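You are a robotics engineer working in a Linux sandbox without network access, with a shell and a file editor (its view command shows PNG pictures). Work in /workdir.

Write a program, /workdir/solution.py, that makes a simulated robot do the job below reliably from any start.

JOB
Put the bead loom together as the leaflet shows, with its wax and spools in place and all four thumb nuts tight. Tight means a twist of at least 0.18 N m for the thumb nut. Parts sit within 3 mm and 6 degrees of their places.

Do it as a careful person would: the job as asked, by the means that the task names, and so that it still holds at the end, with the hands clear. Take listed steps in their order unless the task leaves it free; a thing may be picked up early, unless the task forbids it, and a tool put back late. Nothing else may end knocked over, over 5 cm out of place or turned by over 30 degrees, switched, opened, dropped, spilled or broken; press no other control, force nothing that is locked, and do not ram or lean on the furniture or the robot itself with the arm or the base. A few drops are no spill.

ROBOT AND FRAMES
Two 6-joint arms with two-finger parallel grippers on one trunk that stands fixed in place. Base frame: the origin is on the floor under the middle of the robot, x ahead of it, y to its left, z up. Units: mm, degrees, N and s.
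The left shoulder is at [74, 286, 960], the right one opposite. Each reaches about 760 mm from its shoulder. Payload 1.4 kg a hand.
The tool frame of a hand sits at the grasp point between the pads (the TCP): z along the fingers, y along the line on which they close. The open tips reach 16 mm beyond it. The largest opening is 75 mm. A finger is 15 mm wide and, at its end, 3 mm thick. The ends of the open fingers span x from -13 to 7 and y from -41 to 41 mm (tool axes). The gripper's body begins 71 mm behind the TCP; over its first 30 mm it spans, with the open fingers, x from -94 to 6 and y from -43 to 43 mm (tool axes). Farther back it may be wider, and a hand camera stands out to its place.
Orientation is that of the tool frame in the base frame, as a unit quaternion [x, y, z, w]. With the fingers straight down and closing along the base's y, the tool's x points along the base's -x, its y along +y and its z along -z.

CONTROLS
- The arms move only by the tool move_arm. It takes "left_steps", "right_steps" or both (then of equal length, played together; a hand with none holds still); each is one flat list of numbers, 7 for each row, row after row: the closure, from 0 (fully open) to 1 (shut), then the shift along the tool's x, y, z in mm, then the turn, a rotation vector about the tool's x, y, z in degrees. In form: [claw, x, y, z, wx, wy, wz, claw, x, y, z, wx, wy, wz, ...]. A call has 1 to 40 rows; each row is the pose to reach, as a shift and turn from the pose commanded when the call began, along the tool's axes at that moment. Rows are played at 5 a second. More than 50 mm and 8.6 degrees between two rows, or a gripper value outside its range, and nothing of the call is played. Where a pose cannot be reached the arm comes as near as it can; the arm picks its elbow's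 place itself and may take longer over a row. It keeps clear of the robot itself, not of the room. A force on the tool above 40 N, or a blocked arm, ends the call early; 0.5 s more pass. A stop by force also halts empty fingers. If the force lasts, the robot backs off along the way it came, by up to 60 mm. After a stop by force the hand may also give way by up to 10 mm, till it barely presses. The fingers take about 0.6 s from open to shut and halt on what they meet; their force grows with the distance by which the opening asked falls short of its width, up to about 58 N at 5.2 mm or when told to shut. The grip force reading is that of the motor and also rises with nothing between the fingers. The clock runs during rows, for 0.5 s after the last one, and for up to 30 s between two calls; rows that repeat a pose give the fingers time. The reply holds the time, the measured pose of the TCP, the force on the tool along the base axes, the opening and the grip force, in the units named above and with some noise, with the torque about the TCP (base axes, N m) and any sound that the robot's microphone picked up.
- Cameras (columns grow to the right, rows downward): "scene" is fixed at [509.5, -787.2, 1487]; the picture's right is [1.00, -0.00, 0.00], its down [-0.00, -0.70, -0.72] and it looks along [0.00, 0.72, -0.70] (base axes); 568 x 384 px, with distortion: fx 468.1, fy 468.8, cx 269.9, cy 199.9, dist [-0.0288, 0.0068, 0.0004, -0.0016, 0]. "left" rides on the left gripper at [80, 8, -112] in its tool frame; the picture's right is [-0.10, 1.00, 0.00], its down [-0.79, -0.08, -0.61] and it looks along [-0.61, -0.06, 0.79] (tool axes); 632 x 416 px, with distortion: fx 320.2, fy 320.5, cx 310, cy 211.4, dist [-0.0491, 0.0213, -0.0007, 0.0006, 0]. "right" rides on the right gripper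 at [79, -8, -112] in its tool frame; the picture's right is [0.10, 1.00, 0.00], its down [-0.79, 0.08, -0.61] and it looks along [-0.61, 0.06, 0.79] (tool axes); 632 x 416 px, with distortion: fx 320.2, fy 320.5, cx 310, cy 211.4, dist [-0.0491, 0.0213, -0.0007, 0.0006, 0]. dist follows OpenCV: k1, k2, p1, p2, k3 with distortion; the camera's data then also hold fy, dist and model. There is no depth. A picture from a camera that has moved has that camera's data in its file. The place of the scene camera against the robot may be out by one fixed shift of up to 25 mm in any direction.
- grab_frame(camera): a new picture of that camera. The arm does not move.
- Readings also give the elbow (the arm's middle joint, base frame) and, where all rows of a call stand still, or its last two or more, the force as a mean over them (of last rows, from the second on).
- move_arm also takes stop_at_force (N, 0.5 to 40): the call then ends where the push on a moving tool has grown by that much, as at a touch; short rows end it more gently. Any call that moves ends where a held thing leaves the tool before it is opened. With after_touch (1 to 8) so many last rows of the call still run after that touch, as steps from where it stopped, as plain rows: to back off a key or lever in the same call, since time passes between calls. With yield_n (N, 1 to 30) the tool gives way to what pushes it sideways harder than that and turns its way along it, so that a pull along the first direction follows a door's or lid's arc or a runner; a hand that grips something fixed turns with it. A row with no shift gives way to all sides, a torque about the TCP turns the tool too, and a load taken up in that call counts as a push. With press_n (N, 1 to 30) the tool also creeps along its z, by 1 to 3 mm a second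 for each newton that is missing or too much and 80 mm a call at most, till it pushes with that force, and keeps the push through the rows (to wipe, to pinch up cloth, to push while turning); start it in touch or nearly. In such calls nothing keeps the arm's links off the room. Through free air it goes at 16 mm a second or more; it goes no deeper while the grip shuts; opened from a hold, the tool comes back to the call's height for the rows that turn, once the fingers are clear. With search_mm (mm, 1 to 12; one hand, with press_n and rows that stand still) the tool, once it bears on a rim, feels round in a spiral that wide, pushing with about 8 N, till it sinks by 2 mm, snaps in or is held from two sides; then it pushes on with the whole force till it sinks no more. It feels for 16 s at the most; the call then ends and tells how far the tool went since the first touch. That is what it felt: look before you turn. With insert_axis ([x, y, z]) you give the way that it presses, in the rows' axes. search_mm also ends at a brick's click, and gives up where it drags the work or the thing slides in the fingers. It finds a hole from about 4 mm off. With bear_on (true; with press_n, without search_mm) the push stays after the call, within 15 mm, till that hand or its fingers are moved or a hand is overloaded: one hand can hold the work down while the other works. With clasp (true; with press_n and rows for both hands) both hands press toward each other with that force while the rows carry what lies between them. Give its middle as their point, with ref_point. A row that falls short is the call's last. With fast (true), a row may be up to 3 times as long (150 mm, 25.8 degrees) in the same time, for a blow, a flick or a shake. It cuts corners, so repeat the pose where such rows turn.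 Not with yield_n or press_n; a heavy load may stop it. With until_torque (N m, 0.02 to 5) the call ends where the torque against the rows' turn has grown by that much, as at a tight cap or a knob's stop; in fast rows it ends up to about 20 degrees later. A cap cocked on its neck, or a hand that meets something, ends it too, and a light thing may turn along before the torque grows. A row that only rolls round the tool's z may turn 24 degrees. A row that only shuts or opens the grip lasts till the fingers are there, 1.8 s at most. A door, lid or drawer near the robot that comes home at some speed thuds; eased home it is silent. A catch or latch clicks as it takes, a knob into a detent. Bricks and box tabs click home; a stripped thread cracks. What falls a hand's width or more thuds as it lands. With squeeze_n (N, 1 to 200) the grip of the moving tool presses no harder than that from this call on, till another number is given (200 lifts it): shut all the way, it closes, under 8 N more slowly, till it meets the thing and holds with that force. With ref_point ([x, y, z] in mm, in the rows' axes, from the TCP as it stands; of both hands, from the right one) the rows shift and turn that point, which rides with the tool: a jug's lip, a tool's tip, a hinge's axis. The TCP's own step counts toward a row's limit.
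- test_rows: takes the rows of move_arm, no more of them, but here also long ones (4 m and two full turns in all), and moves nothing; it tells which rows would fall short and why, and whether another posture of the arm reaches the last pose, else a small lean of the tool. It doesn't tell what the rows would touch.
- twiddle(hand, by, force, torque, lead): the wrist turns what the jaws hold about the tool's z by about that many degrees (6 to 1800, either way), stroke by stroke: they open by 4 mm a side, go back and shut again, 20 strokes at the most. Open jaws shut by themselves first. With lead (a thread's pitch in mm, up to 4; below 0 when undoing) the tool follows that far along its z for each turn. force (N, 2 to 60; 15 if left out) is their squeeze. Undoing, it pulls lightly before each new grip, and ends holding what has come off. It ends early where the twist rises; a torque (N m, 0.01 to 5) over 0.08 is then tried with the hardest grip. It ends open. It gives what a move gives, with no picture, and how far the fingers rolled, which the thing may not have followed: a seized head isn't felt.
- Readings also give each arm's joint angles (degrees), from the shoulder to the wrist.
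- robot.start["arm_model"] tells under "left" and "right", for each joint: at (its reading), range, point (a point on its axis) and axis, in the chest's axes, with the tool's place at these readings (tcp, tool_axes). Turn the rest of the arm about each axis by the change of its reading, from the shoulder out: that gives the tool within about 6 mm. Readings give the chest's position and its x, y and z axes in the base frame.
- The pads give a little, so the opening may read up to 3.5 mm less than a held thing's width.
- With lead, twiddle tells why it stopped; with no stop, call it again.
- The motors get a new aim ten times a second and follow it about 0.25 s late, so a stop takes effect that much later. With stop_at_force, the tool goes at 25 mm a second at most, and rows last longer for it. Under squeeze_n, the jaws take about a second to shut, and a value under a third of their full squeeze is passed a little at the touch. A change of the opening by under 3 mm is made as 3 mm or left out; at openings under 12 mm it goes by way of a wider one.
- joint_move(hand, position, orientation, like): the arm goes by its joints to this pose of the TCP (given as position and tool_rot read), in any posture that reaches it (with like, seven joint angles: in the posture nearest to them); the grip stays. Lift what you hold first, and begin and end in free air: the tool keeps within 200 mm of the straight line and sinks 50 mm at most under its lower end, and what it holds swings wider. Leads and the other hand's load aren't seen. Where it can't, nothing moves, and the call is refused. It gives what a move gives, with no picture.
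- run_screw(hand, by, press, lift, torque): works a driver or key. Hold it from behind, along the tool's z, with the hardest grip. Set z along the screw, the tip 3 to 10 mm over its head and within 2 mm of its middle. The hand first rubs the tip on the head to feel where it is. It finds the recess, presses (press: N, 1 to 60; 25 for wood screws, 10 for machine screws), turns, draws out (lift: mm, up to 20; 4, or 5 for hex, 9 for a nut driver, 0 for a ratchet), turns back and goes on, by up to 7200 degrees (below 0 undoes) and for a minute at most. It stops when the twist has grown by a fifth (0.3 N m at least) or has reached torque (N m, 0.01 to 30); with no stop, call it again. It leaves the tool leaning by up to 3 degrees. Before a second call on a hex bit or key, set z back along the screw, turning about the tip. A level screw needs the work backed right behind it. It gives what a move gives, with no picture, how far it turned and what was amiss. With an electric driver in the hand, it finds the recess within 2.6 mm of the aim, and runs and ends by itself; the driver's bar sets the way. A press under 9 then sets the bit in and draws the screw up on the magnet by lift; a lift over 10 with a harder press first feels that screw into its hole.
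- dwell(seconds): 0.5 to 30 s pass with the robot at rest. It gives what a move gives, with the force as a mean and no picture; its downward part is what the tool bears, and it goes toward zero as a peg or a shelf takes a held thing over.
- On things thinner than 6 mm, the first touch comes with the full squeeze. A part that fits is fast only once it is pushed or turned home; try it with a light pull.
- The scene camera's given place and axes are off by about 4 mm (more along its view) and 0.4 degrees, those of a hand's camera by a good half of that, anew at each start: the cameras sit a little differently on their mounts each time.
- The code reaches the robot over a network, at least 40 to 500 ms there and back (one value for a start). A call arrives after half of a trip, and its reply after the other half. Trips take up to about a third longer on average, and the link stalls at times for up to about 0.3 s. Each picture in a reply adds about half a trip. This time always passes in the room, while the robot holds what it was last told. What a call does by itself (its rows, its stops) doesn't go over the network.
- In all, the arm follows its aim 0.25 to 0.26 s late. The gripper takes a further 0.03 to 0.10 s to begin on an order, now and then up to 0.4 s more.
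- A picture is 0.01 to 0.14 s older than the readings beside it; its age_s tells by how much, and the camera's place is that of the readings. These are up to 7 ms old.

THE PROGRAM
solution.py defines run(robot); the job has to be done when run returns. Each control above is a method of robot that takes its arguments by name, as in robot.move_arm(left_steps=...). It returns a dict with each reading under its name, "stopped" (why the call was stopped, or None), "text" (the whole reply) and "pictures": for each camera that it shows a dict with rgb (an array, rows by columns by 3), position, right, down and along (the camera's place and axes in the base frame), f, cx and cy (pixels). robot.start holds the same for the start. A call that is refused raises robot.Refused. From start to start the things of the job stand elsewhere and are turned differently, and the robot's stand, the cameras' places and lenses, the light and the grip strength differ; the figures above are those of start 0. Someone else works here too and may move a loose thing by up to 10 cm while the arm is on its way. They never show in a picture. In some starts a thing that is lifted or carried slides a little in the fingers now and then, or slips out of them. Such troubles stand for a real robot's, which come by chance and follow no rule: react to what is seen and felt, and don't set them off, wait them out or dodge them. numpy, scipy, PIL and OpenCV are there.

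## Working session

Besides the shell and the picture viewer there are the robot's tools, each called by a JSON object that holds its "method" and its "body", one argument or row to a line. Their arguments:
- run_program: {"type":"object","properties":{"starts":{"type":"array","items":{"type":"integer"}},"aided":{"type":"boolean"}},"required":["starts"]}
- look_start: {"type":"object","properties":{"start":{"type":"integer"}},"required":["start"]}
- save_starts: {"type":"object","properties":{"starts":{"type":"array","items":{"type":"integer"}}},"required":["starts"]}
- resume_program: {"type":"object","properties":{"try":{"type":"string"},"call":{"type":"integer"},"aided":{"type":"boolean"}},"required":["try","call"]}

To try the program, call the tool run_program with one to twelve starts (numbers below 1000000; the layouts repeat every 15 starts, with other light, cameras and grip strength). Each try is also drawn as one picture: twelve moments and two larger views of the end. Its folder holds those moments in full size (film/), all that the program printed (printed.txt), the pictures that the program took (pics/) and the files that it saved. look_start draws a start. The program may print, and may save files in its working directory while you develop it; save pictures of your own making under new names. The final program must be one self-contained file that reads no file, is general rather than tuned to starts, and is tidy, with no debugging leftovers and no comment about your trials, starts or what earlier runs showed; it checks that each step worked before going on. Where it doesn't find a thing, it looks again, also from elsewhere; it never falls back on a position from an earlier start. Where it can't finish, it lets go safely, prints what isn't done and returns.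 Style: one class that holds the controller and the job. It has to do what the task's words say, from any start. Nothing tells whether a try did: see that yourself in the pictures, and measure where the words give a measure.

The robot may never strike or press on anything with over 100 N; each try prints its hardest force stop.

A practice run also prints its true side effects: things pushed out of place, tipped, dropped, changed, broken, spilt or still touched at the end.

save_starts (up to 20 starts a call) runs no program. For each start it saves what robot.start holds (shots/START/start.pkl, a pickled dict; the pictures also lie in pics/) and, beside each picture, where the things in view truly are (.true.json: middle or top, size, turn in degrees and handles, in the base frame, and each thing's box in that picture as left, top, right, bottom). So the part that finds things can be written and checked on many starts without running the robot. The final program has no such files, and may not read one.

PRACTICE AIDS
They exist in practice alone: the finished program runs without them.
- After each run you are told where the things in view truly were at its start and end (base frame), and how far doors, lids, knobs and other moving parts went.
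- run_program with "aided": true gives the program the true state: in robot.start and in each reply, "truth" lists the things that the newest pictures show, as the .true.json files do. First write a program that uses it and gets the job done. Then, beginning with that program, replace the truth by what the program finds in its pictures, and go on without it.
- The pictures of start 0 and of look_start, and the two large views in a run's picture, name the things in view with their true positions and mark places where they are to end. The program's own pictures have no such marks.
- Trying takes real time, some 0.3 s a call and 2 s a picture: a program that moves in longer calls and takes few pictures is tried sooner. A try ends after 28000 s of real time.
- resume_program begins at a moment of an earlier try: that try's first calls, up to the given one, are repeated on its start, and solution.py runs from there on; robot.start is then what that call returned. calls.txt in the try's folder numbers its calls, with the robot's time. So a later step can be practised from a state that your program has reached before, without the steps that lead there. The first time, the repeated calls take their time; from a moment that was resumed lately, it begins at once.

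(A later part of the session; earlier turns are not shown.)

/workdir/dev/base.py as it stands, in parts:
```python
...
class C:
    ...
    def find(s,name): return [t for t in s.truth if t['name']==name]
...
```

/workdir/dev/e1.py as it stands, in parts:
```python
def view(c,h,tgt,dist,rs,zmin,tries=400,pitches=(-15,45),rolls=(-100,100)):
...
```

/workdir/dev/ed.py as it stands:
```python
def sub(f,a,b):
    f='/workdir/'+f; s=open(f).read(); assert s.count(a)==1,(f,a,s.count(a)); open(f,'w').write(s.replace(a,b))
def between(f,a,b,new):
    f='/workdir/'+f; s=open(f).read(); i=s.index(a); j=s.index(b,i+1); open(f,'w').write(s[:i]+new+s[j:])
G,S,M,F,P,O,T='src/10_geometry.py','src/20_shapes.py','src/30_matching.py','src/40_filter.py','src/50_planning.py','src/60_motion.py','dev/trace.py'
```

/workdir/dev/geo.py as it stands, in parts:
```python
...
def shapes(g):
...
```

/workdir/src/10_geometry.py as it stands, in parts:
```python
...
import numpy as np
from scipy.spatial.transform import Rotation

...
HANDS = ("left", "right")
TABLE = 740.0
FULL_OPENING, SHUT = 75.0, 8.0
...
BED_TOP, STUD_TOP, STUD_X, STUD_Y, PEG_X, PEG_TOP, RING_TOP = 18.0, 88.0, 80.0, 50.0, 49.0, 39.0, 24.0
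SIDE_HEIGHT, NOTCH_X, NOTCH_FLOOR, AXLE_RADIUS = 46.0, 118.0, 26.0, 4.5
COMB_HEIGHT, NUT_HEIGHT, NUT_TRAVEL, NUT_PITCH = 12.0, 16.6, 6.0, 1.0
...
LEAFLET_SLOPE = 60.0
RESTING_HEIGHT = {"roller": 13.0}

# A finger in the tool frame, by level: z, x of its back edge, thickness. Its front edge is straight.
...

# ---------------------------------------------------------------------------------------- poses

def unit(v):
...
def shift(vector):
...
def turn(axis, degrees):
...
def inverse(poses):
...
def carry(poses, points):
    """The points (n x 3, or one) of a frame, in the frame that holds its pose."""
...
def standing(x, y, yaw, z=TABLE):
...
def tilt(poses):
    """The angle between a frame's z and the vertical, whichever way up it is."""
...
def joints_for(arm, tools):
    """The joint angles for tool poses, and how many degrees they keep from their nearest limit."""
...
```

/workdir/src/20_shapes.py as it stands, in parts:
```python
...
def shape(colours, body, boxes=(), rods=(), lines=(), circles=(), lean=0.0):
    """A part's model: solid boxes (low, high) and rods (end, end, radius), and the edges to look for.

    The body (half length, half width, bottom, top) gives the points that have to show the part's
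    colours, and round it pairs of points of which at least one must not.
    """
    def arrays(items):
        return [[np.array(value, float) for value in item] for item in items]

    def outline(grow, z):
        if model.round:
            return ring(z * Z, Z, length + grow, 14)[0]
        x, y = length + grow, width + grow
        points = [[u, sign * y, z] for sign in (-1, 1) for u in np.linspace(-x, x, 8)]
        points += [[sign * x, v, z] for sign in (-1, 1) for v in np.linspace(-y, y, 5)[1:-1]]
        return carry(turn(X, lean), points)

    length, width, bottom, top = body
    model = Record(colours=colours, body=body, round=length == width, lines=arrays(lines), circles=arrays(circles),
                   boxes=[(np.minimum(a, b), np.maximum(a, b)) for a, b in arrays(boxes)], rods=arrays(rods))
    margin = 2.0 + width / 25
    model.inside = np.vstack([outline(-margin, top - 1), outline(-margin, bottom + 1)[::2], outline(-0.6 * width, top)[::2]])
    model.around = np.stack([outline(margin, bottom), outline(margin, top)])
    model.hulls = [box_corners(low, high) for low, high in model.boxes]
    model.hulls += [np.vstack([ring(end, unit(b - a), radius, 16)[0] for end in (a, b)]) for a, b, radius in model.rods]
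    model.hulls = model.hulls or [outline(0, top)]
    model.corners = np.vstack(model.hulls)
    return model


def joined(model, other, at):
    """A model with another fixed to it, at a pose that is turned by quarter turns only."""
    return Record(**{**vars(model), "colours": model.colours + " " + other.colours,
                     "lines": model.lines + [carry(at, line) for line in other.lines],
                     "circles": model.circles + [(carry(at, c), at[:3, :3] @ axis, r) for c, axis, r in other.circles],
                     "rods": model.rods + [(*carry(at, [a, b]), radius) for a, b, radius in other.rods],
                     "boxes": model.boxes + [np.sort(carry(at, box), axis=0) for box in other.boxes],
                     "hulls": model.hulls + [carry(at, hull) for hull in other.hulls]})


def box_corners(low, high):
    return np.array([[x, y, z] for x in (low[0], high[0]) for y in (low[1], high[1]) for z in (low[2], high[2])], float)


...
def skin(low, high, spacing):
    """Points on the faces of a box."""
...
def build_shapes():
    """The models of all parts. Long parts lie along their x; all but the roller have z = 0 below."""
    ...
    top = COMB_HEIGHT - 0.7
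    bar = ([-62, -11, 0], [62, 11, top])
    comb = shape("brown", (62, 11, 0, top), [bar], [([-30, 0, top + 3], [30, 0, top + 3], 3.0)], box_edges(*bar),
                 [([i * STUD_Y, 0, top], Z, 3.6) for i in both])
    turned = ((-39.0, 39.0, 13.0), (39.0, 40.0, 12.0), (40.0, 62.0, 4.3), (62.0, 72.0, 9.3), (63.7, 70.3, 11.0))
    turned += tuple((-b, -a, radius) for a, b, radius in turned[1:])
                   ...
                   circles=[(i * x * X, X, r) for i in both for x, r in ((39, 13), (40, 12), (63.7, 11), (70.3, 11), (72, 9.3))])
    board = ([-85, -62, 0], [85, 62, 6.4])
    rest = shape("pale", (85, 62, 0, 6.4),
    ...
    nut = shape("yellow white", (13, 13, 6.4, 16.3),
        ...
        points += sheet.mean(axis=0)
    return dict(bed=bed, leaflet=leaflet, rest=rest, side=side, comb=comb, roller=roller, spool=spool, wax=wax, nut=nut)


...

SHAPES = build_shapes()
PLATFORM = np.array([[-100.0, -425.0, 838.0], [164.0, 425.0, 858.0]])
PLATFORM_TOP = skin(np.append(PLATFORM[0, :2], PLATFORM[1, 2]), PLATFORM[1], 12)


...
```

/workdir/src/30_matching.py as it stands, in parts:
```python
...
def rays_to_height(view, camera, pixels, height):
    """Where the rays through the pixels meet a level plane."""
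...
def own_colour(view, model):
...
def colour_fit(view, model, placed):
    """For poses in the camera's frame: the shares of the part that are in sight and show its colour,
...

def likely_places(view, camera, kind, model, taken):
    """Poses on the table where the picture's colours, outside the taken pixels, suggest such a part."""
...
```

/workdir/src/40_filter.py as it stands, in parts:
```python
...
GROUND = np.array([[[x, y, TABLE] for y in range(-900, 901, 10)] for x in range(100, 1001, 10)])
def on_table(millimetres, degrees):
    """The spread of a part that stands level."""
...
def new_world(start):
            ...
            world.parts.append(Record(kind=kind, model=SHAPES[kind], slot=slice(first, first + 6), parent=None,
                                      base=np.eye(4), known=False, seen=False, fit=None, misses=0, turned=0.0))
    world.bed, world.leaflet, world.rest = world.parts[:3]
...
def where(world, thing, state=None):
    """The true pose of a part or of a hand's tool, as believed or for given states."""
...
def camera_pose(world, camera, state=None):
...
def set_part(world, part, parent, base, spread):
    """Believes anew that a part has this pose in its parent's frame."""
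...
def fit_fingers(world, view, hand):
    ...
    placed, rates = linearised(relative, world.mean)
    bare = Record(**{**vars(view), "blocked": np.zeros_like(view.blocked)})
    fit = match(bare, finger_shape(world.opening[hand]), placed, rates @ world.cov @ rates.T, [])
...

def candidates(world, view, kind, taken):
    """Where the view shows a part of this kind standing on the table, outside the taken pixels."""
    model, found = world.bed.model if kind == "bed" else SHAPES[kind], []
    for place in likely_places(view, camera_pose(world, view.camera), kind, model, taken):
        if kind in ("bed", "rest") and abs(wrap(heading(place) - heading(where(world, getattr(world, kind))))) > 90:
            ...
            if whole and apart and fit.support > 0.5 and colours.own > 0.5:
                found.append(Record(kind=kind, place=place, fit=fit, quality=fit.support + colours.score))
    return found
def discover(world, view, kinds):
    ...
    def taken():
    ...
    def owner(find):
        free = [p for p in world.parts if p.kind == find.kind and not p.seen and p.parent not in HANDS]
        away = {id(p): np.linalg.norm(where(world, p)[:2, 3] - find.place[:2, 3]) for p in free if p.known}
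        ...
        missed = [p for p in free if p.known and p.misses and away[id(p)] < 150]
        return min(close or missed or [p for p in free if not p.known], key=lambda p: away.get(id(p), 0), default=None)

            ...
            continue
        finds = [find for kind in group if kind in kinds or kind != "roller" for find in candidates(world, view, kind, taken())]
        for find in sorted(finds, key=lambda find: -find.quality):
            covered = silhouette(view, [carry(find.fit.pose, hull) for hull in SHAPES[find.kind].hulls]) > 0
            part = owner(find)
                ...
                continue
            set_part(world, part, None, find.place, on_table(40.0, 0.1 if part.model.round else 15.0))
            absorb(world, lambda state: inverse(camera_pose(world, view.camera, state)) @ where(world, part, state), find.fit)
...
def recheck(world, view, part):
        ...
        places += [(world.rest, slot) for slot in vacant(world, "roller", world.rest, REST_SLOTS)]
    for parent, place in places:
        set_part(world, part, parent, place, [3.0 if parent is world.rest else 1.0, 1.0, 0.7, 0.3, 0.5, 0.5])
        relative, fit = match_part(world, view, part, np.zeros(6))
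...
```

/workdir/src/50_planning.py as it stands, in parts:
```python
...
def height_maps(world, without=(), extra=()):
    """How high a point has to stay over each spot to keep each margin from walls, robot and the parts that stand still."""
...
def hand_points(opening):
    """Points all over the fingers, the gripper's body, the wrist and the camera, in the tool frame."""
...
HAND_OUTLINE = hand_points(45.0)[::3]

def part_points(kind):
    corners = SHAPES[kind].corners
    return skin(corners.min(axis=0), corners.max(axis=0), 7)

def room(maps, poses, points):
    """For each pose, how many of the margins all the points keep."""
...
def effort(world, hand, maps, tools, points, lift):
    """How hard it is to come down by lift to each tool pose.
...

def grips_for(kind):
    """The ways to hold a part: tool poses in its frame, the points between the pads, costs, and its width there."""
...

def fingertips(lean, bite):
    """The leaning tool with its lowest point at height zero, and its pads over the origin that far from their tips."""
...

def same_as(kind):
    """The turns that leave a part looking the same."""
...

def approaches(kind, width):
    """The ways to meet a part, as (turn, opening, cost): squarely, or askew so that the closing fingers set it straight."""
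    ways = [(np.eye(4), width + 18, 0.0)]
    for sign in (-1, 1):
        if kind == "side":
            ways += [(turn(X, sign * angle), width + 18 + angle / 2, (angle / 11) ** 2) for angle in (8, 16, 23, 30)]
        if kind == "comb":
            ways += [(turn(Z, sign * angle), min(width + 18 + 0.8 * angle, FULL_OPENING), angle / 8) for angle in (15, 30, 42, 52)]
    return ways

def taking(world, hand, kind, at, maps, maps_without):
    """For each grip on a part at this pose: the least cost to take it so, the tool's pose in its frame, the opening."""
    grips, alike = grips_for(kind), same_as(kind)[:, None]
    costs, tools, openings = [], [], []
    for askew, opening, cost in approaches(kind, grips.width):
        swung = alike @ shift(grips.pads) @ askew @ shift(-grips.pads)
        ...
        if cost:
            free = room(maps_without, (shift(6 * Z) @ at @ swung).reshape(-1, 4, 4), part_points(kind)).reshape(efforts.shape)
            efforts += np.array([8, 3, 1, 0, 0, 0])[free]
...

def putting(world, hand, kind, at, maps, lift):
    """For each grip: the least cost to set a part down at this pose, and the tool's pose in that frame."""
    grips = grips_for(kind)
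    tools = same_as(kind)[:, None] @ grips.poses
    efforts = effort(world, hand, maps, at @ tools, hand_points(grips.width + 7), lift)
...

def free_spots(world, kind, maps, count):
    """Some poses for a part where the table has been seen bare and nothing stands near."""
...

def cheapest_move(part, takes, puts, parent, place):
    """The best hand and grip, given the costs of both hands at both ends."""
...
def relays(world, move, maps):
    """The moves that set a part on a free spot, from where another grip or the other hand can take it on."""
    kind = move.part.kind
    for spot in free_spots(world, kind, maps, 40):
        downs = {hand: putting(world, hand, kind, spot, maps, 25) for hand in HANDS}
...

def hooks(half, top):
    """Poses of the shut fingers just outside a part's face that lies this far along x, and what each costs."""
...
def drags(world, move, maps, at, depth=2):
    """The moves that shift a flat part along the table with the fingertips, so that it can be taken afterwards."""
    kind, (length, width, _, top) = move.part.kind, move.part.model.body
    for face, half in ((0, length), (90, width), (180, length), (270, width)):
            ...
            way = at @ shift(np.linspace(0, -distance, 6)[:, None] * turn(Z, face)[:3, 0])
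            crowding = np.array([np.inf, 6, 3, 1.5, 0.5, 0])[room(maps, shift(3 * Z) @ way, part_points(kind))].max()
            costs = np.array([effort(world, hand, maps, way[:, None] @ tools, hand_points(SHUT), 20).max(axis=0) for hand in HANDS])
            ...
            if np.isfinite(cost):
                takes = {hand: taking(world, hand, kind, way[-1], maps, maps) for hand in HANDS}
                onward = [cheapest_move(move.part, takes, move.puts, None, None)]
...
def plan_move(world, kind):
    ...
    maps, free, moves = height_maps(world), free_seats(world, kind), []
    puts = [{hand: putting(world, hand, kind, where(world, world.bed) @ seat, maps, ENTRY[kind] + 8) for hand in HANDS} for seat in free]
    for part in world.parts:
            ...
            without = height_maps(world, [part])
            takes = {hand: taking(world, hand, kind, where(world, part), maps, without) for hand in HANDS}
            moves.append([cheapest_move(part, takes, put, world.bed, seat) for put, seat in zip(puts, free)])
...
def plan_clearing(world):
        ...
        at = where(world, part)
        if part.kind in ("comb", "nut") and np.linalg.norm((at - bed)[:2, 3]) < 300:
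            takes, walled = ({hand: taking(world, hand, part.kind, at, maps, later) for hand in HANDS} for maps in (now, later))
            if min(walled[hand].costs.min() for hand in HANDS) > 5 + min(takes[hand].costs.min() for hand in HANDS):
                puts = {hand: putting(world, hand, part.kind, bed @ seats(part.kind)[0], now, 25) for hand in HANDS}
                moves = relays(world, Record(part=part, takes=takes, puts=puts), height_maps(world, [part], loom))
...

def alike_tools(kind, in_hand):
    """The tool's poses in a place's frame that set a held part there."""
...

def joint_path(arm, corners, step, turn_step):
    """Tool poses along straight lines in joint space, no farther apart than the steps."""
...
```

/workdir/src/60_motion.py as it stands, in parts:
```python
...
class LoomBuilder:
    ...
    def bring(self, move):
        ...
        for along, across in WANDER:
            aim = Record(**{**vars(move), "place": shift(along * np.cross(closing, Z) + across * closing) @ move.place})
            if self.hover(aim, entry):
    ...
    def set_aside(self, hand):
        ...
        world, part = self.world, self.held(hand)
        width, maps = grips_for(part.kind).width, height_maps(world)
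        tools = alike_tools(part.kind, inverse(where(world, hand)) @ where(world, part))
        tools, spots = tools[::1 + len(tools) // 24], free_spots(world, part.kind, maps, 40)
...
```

```bash
cd /workdir && rm -rf /tmp/src_bak_c9 && cp -r src /tmp/src_bak_c9 && cp dev/trace.py /tmp/trace_bak_c9.py && cd dev && cat > /tmp/e.py <<'EOF'
from ed import *
import re
sub(G,'RESTING_HEIGHT = {"roller": 13.0}\n','')
# ---- shapes
sub(S,'''    The body (half length, half width, bottom, top) gives the points that have to show the part's
    colours, and round it pairs of points of which at least one must not.
''','''    The body (half length, half width, bottom, top) gives the points that have to show the part's
    colours, and round it pairs of points of which at least one must not. Resting is its pose on a level top.
''')
sub(S,'''rods=arrays(rods))
''','''rods=arrays(rods),
                   resting=np.eye(4), fall=0)
''')
between(S,'def joined(','def box_corners','''def moved(model, at):
    """A model's edges and solids at another pose, which may turn boxes by quarter turns only."""
    return dict(lines=[carry(at, line) for line in model.lines],
                circles=[(carry(at, centre), at[:3, :3] @ axis, radius) for centre, axis, radius in model.circles],
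                rods=[(*carry(at, [a, b]), radius) for a, b, radius in model.rods],
                boxes=[np.sort(carry(at, box), axis=0) for box in model.boxes],
                hulls=[carry(at, hull) for hull in model.hulls])


def joined(model, other, at):
    """A model with another fixed to it."""
    pieces = {name: getattr(model, name) + items for name, items in moved(other, at).items()}
    return changed(model, colours=model.colours + " " + other.colours, **pieces)


def grounded(at, points):
    """The pose, shifted so that the lowest of its points is at height zero."""
    return shift(-carry(at, points)[:, 2].min() * Z) @ at


def tipped(model, fall):
    """The model of a part that has fallen over by this angle; its lie is the upright model's pose in it."""
    square = fall if model.round else 90 * round(fall / 90)
    lie = grounded(turn(Y if model.round else X, square) @ shift(-np.mean(model.body[2:]) * Z), model.corners)
    corners = carry(lie, model.corners)
    low, high = corners.min(axis=0), corners.max(axis=0)
    box = shape(model.colours, (*np.round((high - low)[:2] / 2, 1), 0, high[2]))
    return changed(model, **moved(model, lie), corners=corners, body=box.body, round=box.round, inside=carry(lie, model.inside),
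                   around=box.around + (low + high) * [0.5, 0.5, 0], resting=grounded(turn(X, fall - square), corners), fall=fall, lie=lie)


''')
sub(S,'''    return dict(bed=bed, leaflet=leaflet, rest=rest, side=side, comb=comb, roller=roller, spool=spool, wax=wax, nut=nut)
''','''    shapes = dict(bed=bed, leaflet=leaflet, rest=rest, side=side, comb=comb, roller=roller, spool=spool, wax=wax, nut=nut)
    return {kind: changed(model, kind=kind) for kind, model in shapes.items()}
''')
sub(S,'''    board = ([-85''','''    roller.resting = shift(13 * Z)
    board = ([-85''')
sub(S,'''SHAPES = build_shapes()
''','''SHAPES = build_shapes()
FALLEN = {kind: [tipped(SHAPES[kind], fall) for fall in falls]
          for kind, falls in dict(wax=[90], spool=[90], side=[90], roller=[], comb=[90, 152], nut=[50, 90, 180]).items()}
''')
sub(G,'''# ---------------------------------------------------------------------------------------- poses
''','''def changed(record, **fields):
    return Record(**{**vars(record), **fields})


def other_hand(hand):
    return HANDS[1 - HANDS.index(hand)]


# ---------------------------------------------------------------------------------------- poses
''')
sub(F,'''Record(**{**vars(view), "blocked": np.zeros_like(view.blocked)})''','''changed(view, blocked=np.zeros_like(view.blocked))''')
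sub(O,'''Record(**{**vars(move), "place": shift(along * np.cross(closing, Z) + across * closing) @ move.place})''','''changed(move, place=shift(along * np.cross(closing, Z) + across * closing) @ move.place)''')
# ---- matching
s=open('/workdir/'+M).read(); s=s[:s.index('def likely_places')]+'''def likely_places(view, camera, model, taken):
    """Poses on the table where the picture's colours, outside the taken pixels, suggest such a part."""
    _, width, _, top = model.body
    middle = carry(model.resting, model.inside.mean(axis=0))
    rows, columns = 2 * np.array(np.nonzero(((own_colour(view, model) > 0.6) & ~taken & ~view.blocked)[::2, ::2]))
    if not len(rows):
        return []
    places = rays_to_height(view, camera, np.c_[columns, rows], TABLE + middle[2])
    bare = cv2.erode(view.colours["table"], np.ones((3, 3))) > 0.8
    to_table = cv2.distanceTransform((~bare).astype(np.uint8), cv2.DIST_L2, 3)[rows, columns]
    to_table *= np.linalg.norm(places - camera[:3, 3], axis=1) / view.focal[0]
    places = places[(places[:, 0] > 60) & (np.linalg.norm(places[:, :2], axis=1) < 1100) & (to_table < 2 * width + top)]
    places = places[np.unique(np.round(places[:, :2] / (2.5 + width / 6)), axis=0, return_index=True)[1]]
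    if not len(places):
        return []
    yaws = np.zeros(1) if model.round else np.arange(-180, 0, 5.0 if model.kind == "side" else 10.0)
    places = places[::1 + len(places) * len(yaws) // 60000]
    poses = (shift(places)[:, None] @ turn(Z, yaws) @ shift(-middle)).reshape(-1, 4, 4)
    scores = np.concatenate([colour_fit(view, model, inverse(camera) @ some @ model.resting).score
                             for some in np.array_split(poses, 1 + len(poses) // 4000)])
    found = []
    while len(found) < (3 if model.fall else 7) and scores.max() > 0.3:
        found.append(poses[np.argmax(scores)])
        offsets = carry(inverse(found[-1]), carry(poses, middle)) - middle
        scores[(np.abs(offsets[:, :2]) < np.array(model.body[:2]) + 10).all(axis=1)] = 0
    # The colours hardly tell which way a fallen part points.
    ways = 1 if model.round or not model.fall else 20 if SHAPES[model.kind].round else 2
    return [place @ turn(Z, 360 * way / ways) @ model.resting for place in found for way in range(ways)]
'''
open('/workdir/'+M,'w').write(s)
# ---- filter
sub(F,"misses=0, turned=0.0))","misses=0, dropped=False, turned=0.0))")
sub(F,'''def candidates(world, view, kind, taken):
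    """Where the view shows a part of this kind standing on the table, outside the taken pixels."""
    model, found = world.bed.model if kind == "bed" else SHAPES[kind], []
    for place in likely_places(view, camera_pose(world, view.camera), kind, model, taken):''','''def looks_of(world, kind):
    """The models to look for: a part that was dropped may lie any way up."""
    dropped = any(part.kind == kind and part.dropped and not part.seen for part in world.parts)
    return [world.bed.model] if kind == "bed" else [SHAPES[kind], *(FALLEN[kind] if dropped else [])]


def candidates(world, view, model, taken):
    """Where the view shows such a part on the table, outside the taken pixels."""
    kind, found = model.kind, []
    for place in likely_places(view, camera_pose(world, view.camera), model, taken):''')
sub(F,"found.append(Record(kind=kind, place=place","found.append(Record(model=model, place=place")
sub(F,"if p.kind == find.kind and not p.seen and p.parent not in HANDS]","if p.kind == find.model.kind and not p.seen and p.parent not in HANDS]")
sub(F,"key=lambda p: away.get(id(p), 0), default=None)","key=lambda p: away.get(id(p), -p.dropped), default=None)")
sub(F,'''        finds = [find for kind in group if kind in kinds or kind != "roller" for find in candidates(world, view, kind, taken())]
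''','''        models = [model for kind in group if kind in kinds or kind != "roller" for model in looks_of(world, kind)]
        finds = [find for model in models for find in candidates(world, view, model, taken())]
''')
sub(F,"for hull in SHAPES[find.kind].hulls]","for hull in find.model.hulls]")
sub(F,'''            set_part(world, part, None, find.place, on_table(40''','''            part.model = find.model
            set_part(world, part, None, find.place, on_table(40''')
sub(F,'''    for parent, place in places:
        set_part''','''    part.model = SHAPES[part.kind]
    for parent, place in places:
        set_part''')
# ---- planning
sub(P,'''def part_points(kind):
    corners = SHAPES[kind].corners
    return skin(corners.min(axis=0), corners.max(axis=0), 7)''','''def part_points(model):
    return skin(model.corners.min(axis=0), model.corners.max(axis=0), 7)''')
between(P,'def grips_for','def fingertips','''def hold_on(model):
    """Where a part is gripped: its width, its top, how deep the fingers go, and places along it with their costs."""
    if model.fall:
        length, width, bottom, top = SHAPES[model.kind].body
        body, height = carry(model.lie, box_corners([-length, -width, bottom], [length, width, top])), model.body[3]
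        return np.ptp(body[:, 1]), height, height - max(body[:, 2].mean() - 6, 2.5), {0: 0} if length == width else {47: 0, -47: 0}
    return {"wax": (32.0, 20.0, 11.0, {0: 0}), "spool": (27.0, 39.3, 20.0, {0: 0}), "nut": (27.0, NUT_HEIGHT, 11.0, {0: 0}),
            "side": (18.3, SIDE_HEIGHT, 24.0, {0: 1, 22: 0, -22: 0.2, 45: 2, -45: 2}),
            "comb": (22.0, COMB_HEIGHT, 9.3, {0: 0, 14: 0.2, -14: 0.2, 28: 1, -28: 1, 44: 3, -44: 3}),
            "roller": (26.0, 13.0, 22.0, {0: 0, 10: 0.1, -10: 0.1, 20: 0.5, -20: 0.5})}[model.kind]


def grips_for(model):
    """The ways to hold a part: tool poses in its frame, the points between the pads, costs, and its width there."""
    width, top, depth, offsets = hold_on(model)
    leans, poses, pads, costs = (-34, -28, -20, -10, 0, 8, 14, 20, 26, 32, 38, 44, 50, 55), [], [], []
    for flip, lean, offset in product((0, 180), leans[:-1], offsets) if model.fall else product([0], leans[2:], offsets):
        hole_in_sight = any(-62 < x - offset < np.interp(lean, (0, 14, 26), (42, 70, 150)) for x in (-STUD_X, STUD_X))
        pads.append([offset, 0, top - depth / 2])
        poses.append(standing(offset, 0, flip, top - depth) @ fingertips(lean, min(depth / 2, 8)))
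        costs.append((lean / 35) ** 2 + offsets[offset] + 4 * (model is SHAPES["side"] and not hole_in_sight))
        if SHAPES[model.kind].round:
            costs[-1] += min(((min(model.fall, 90) - righting(model, poses[-1])) / 10) ** 2, 10)
    return Record(poses=np.array(poses), pads=np.array(pads), costs=np.array(costs), width=width)


def righting(model, tool):
    """By how many degrees the tool can turn a fallen round part back up, before its camera or its back meets the table."""
    return min((50 if tool[1, 1] > 0 else 34) - np.degrees(np.arctan2(tool[0, 2], -tool[2, 2])), model.fall) if model.fall else 0.0


''')
between(P,'def same_as','def approaches','''def same_as(model):
    """The turns that leave a part looking the same."""
    if model.round:
        return turn(Z, np.arange(0, 360, 12.0))
    flips = turn(Z, [0.0] if model.fall and model.kind != "spool" else [0.0, 180.0])
    return (flips[:, None] @ turn(X, np.arange(-40, 41, 10.0))).reshape(-1, 4, 4) if model.kind == "roller" else flips


''')
sub(P,'def approaches(kind, width):','def approaches(model, width):')
sub(P,'''    ways = [(np.eye(4), width + 18, 0.0)]''','''    ways = [(np.eye(4), width + 18 + tilt(model.resting) / 3, 0.0)]''')
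sub(P,'''        if kind == "side":
            ways''','''        if model is SHAPES["side"]:
            ways''')
sub(P,'''        if kind == "comb":
            ways''','''        if model is SHAPES["comb"]:
            ways''')
sub(P,'def taking(world, hand, kind, at,','def taking(world, hand, model, at,')
sub(P,'grips, alike = grips_for(kind), same_as(kind)[:, None]','grips, alike = grips_for(model), same_as(model)[:, None]')
sub(P,'in approaches(kind, grips.width)','in approaches(model, grips.width)')
sub(P,'.reshape(-1, 4, 4), part_points(kind)).reshape','.reshape(-1, 4, 4), part_points(model)).reshape')
sub(P,'def putting(world, hand, kind, at,','def putting(world, hand, model, at,')
sub(P,'''    grips = grips_for(kind)
    tools = same_as(kind)''','''    grips = grips_for(model)
    tools = same_as(model)''')
between(P,'def free_spots','def cheapest_move','''def free_spots(world, model, maps, count):
    """Some level poses on the table where it has been seen bare, and where nothing stands near such a part."""
    draws = np.random.default_rng(0)
    x, y, yaw = draws.uniform([230, -480, 0], [560, 480, 180], (1500, 3)).T
    spots = shift(np.c_[x, y, np.full(len(x), TABLE)]) @ turn(Z, yaw)
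    index = np.round((carry(spots, model.around[0])[..., :2] - GROUND[0, 0, :2]) / 10).astype(int)
    inner = cv2.erode(world.bare.astype(np.uint8), np.ones((5, 5), np.uint8), borderValue=0) > 0
    spots = spots[inner[np.maximum(index[..., 0], 0), index[..., 1]].all(axis=1)]
    points = carry(shift(3 * Z) @ grounded(model.resting, part_points(model)), part_points(model))
    return spots[np.argsort(-room(maps, spots, points), kind="stable")[:count]] if len(spots) else spots


''')
sub(P,'grips_for(part.kind)\n','grips_for(part.model)\n')
between(P,'''    kind = move.part.kind
    for spot in free_spots''','def hooks','''    model = move.part.model
    for spot in free_spots(world, model, maps, 40) @ model.resting:
        downs = {hand: putting(world, hand, model, spot, maps, 25) for hand in HANDS}
        relay = cheapest_move(move.part, move.takes, downs, None, spot)
        relay.cost += 4 + min((downs[hand].costs + grips_for(model).costs + move.puts[hand].costs).min() for hand in HANDS)
        yield relay


''')
sub(P,'kind, (length, width, _, top) = move.part.kind, move.part.model.body','model, (length, width, _, top) = move.part.model, move.part.model.body')
sub(P,'shift(3 * Z) @ way, part_points(kind))','shift(3 * Z) @ way, part_points(model))')
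sub(P,'taking(world, hand, kind, way[-1]','taking(world, hand, model, way[-1]')
sub(P,'putting(world, hand, kind, where(world, world.bed) @ seat','putting(world, hand, SHAPES[kind], where(world, world.bed) @ seat')
sub(P,'taking(world, hand, kind, where(world, part)','taking(world, hand, part.model, where(world, part)')
sub(P,'taking(world, hand, part.kind, at, maps, later)','taking(world, hand, part.model, at, maps, later)')
sub(P,'putting(world, hand, part.kind, bed','putting(world, hand, part.model, bed')
sub(P,'''if part.kind in ("comb", "nut") and np''','''if part.kind in ("comb", "nut") and not part.model.fall and np''')
between(P,'def alike_tools','def joint_path','''def plan_pick(world, part):
    """The move that picks up a fallen part."""
    maps = height_maps(world)
    takes = {hand: taking(world, hand, part.model, where(world, part), maps, maps) for hand in HANDS}
    return cheapest_move(part, takes, takes, None, None)


def plan_set_down(world, hand, part):
    """The move that sets a held part on a free spot; a round one that had fallen is turned up as far as the hand can."""
    model, maps, tool = part.model, height_maps(world), inverse(where(world, part)) @ where(world, hand)
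    width, resting, yaws = grips_for(model).width, model.resting, [0.0, 180.0]
    if SHAPES[part.kind].round:
        resting, yaws = turn(Y, -righting(model, tool)), np.arange(0, 360, 20.0)
    resting = grounded(resting, np.vstack([model.corners, carry(tool, hand_points(width + 9)) - 1.5 * resting[2, :3]]))
    places = (free_spots(world, model, maps, 40)[:, None] @ turn(Z, yaws) @ resting).reshape(-1, 4, 4)
    costs = effort(world, hand, maps, places @ tool, hand_points(width + 9), 25)
    costs += np.linalg.norm((places - where(world, part))[:, :2, 3], axis=1) / 1000
    moves = [Record(cost=cost, hand=hand, part=part, parent=None, place=place, put=tool, width=width) for cost, place in zip(costs, places)]
    return min(moves, key=lambda move: move.cost, default=Record(cost=np.inf))


def plan_pass(world, giver, part):
    """The move with which the other hand takes a fallen part that the giver holds upright in the air, at the move's place."""
    taker, model, maps, draws = other_hand(giver), SHAPES[part.kind], height_maps(world), np.random.default_rng(0)
    held, grips = inverse(where(world, part)) @ where(world, giver), grips_for(model)
    tools = (part.model.lie @ same_as(model)[:, None] @ grips.poses).reshape(-1, 4, 4)
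    gaps = KDTree(carry(held, hand_points(world.opening[giver]))).query(carry(tools, HAND_OUTLINE))[0].min(axis=1)
    strain = np.resize(grips.costs, len(tools)) + np.maximum(50 - gaps, 0) / 4
    chosen = np.argsort(strain)[:12]
    x, y, z, yaw, pitch = draws.uniform([300, -150, 840, 0, -30], [520, 150, 1100, 360, 30], (6000, 5)).T
    places = shift(np.c_[x, y, z]) @ turn(Z, yaw) @ turn(Y, pitch) @ inverse(part.model.lie)
    slack = np.minimum(joints_for(world.arms[giver], places @ held)[1], joints_for(world.arms[taker], places[:, None] @ tools[chosen])[1].max(axis=1))
    places = places[np.argsort(np.abs(pitch) / 4 - slack)[:100]]
    loaded = np.vstack([hand_points(FULL_OPENING), carry(inverse(held), part_points(part.model))])
    costs = effort(world, taker, maps, places[:, None] @ tools[chosen], HAND_OUTLINE, 70) + strain[chosen]
    costs += effort(world, giver, maps, places @ held, loaded, 0)[:, None]
    place, tool = np.unravel_index(np.argmin(costs), costs.shape)
    return Record(cost=costs[place, tool], hand=taker, part=part, place=places[place], take=tools[chosen[tool]],
                  grip=grips.poses[chosen[tool] % len(grips.poses)], opening=grips.width + 24)


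def alike_tools(model, in_hand):
    """The tool's poses in a place's frame that set a held part there."""
    alike = same_as(model)
    if model.round:
        alike = turn(Z, np.arange(0, 360, 2.0))
    elif model.kind == "roller":
        alike = (turn(Z, [0.0, 180.0])[:, None] @ turn(X, np.arange(-90, 90, 2.0))).reshape(-1, 4, 4)
    return alike @ inverse(in_hand)


def departure(model, at, place):
    """How far a part is from a place: sideways, upwards and in degrees."""
    placed, axis = inverse(place) @ at, 2 if model.round else 0
    angle = np.degrees(np.arccos(min(abs(placed[axis, axis]), 1.0)))
    return np.linalg.norm((at - place)[:2, 3]), (at - place)[2, 3], angle if model.kind == "roller" else max(angle, tilt(placed))


''')
sub(G,'from scipy.spatial.transform','from scipy.spatial import KDTree\nfrom scipy.spatial.transform')
EOF
PYTHONPATH=. python3 /tmp/e.py; grep -n "kind" ../src/60_motion.py | grep -n "grips\|part_points\|alike_tools\|departure\|free_spots"
```

```text
2:55:    def grips(self, hand, kind):
3:57:        return abs(self.world.opening[hand] + 1 - grips_for(kind).width) < 4.5
4:68:            points = np.vstack([points, carry(inverse(where(world, hand)) @ where(world, load), part_points(load.kind))])
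29:217:        if not self.grips(move.hand, move.part.kind):
37:279:        tools = alike_tools(move.part.kind, inverse(where(world, move.hand)) @ where(world, move.part))
38:284:        return departure(move.part.kind, inverse(where(self.world, move.parent) @ move.place) @ where(self.world, move.part))
43:367:        width, maps = grips_for(part.kind).width, height_maps(world)
44:368:        tools = alike_tools(part.kind, inverse(where(world, hand)) @ where(world, part))
45:369:        tools, spots = tools[::1 + len(tools) // 24], free_spots(world, part.kind, maps, 40)
47:383:            if load and not self.grips(hand, load.kind):
```

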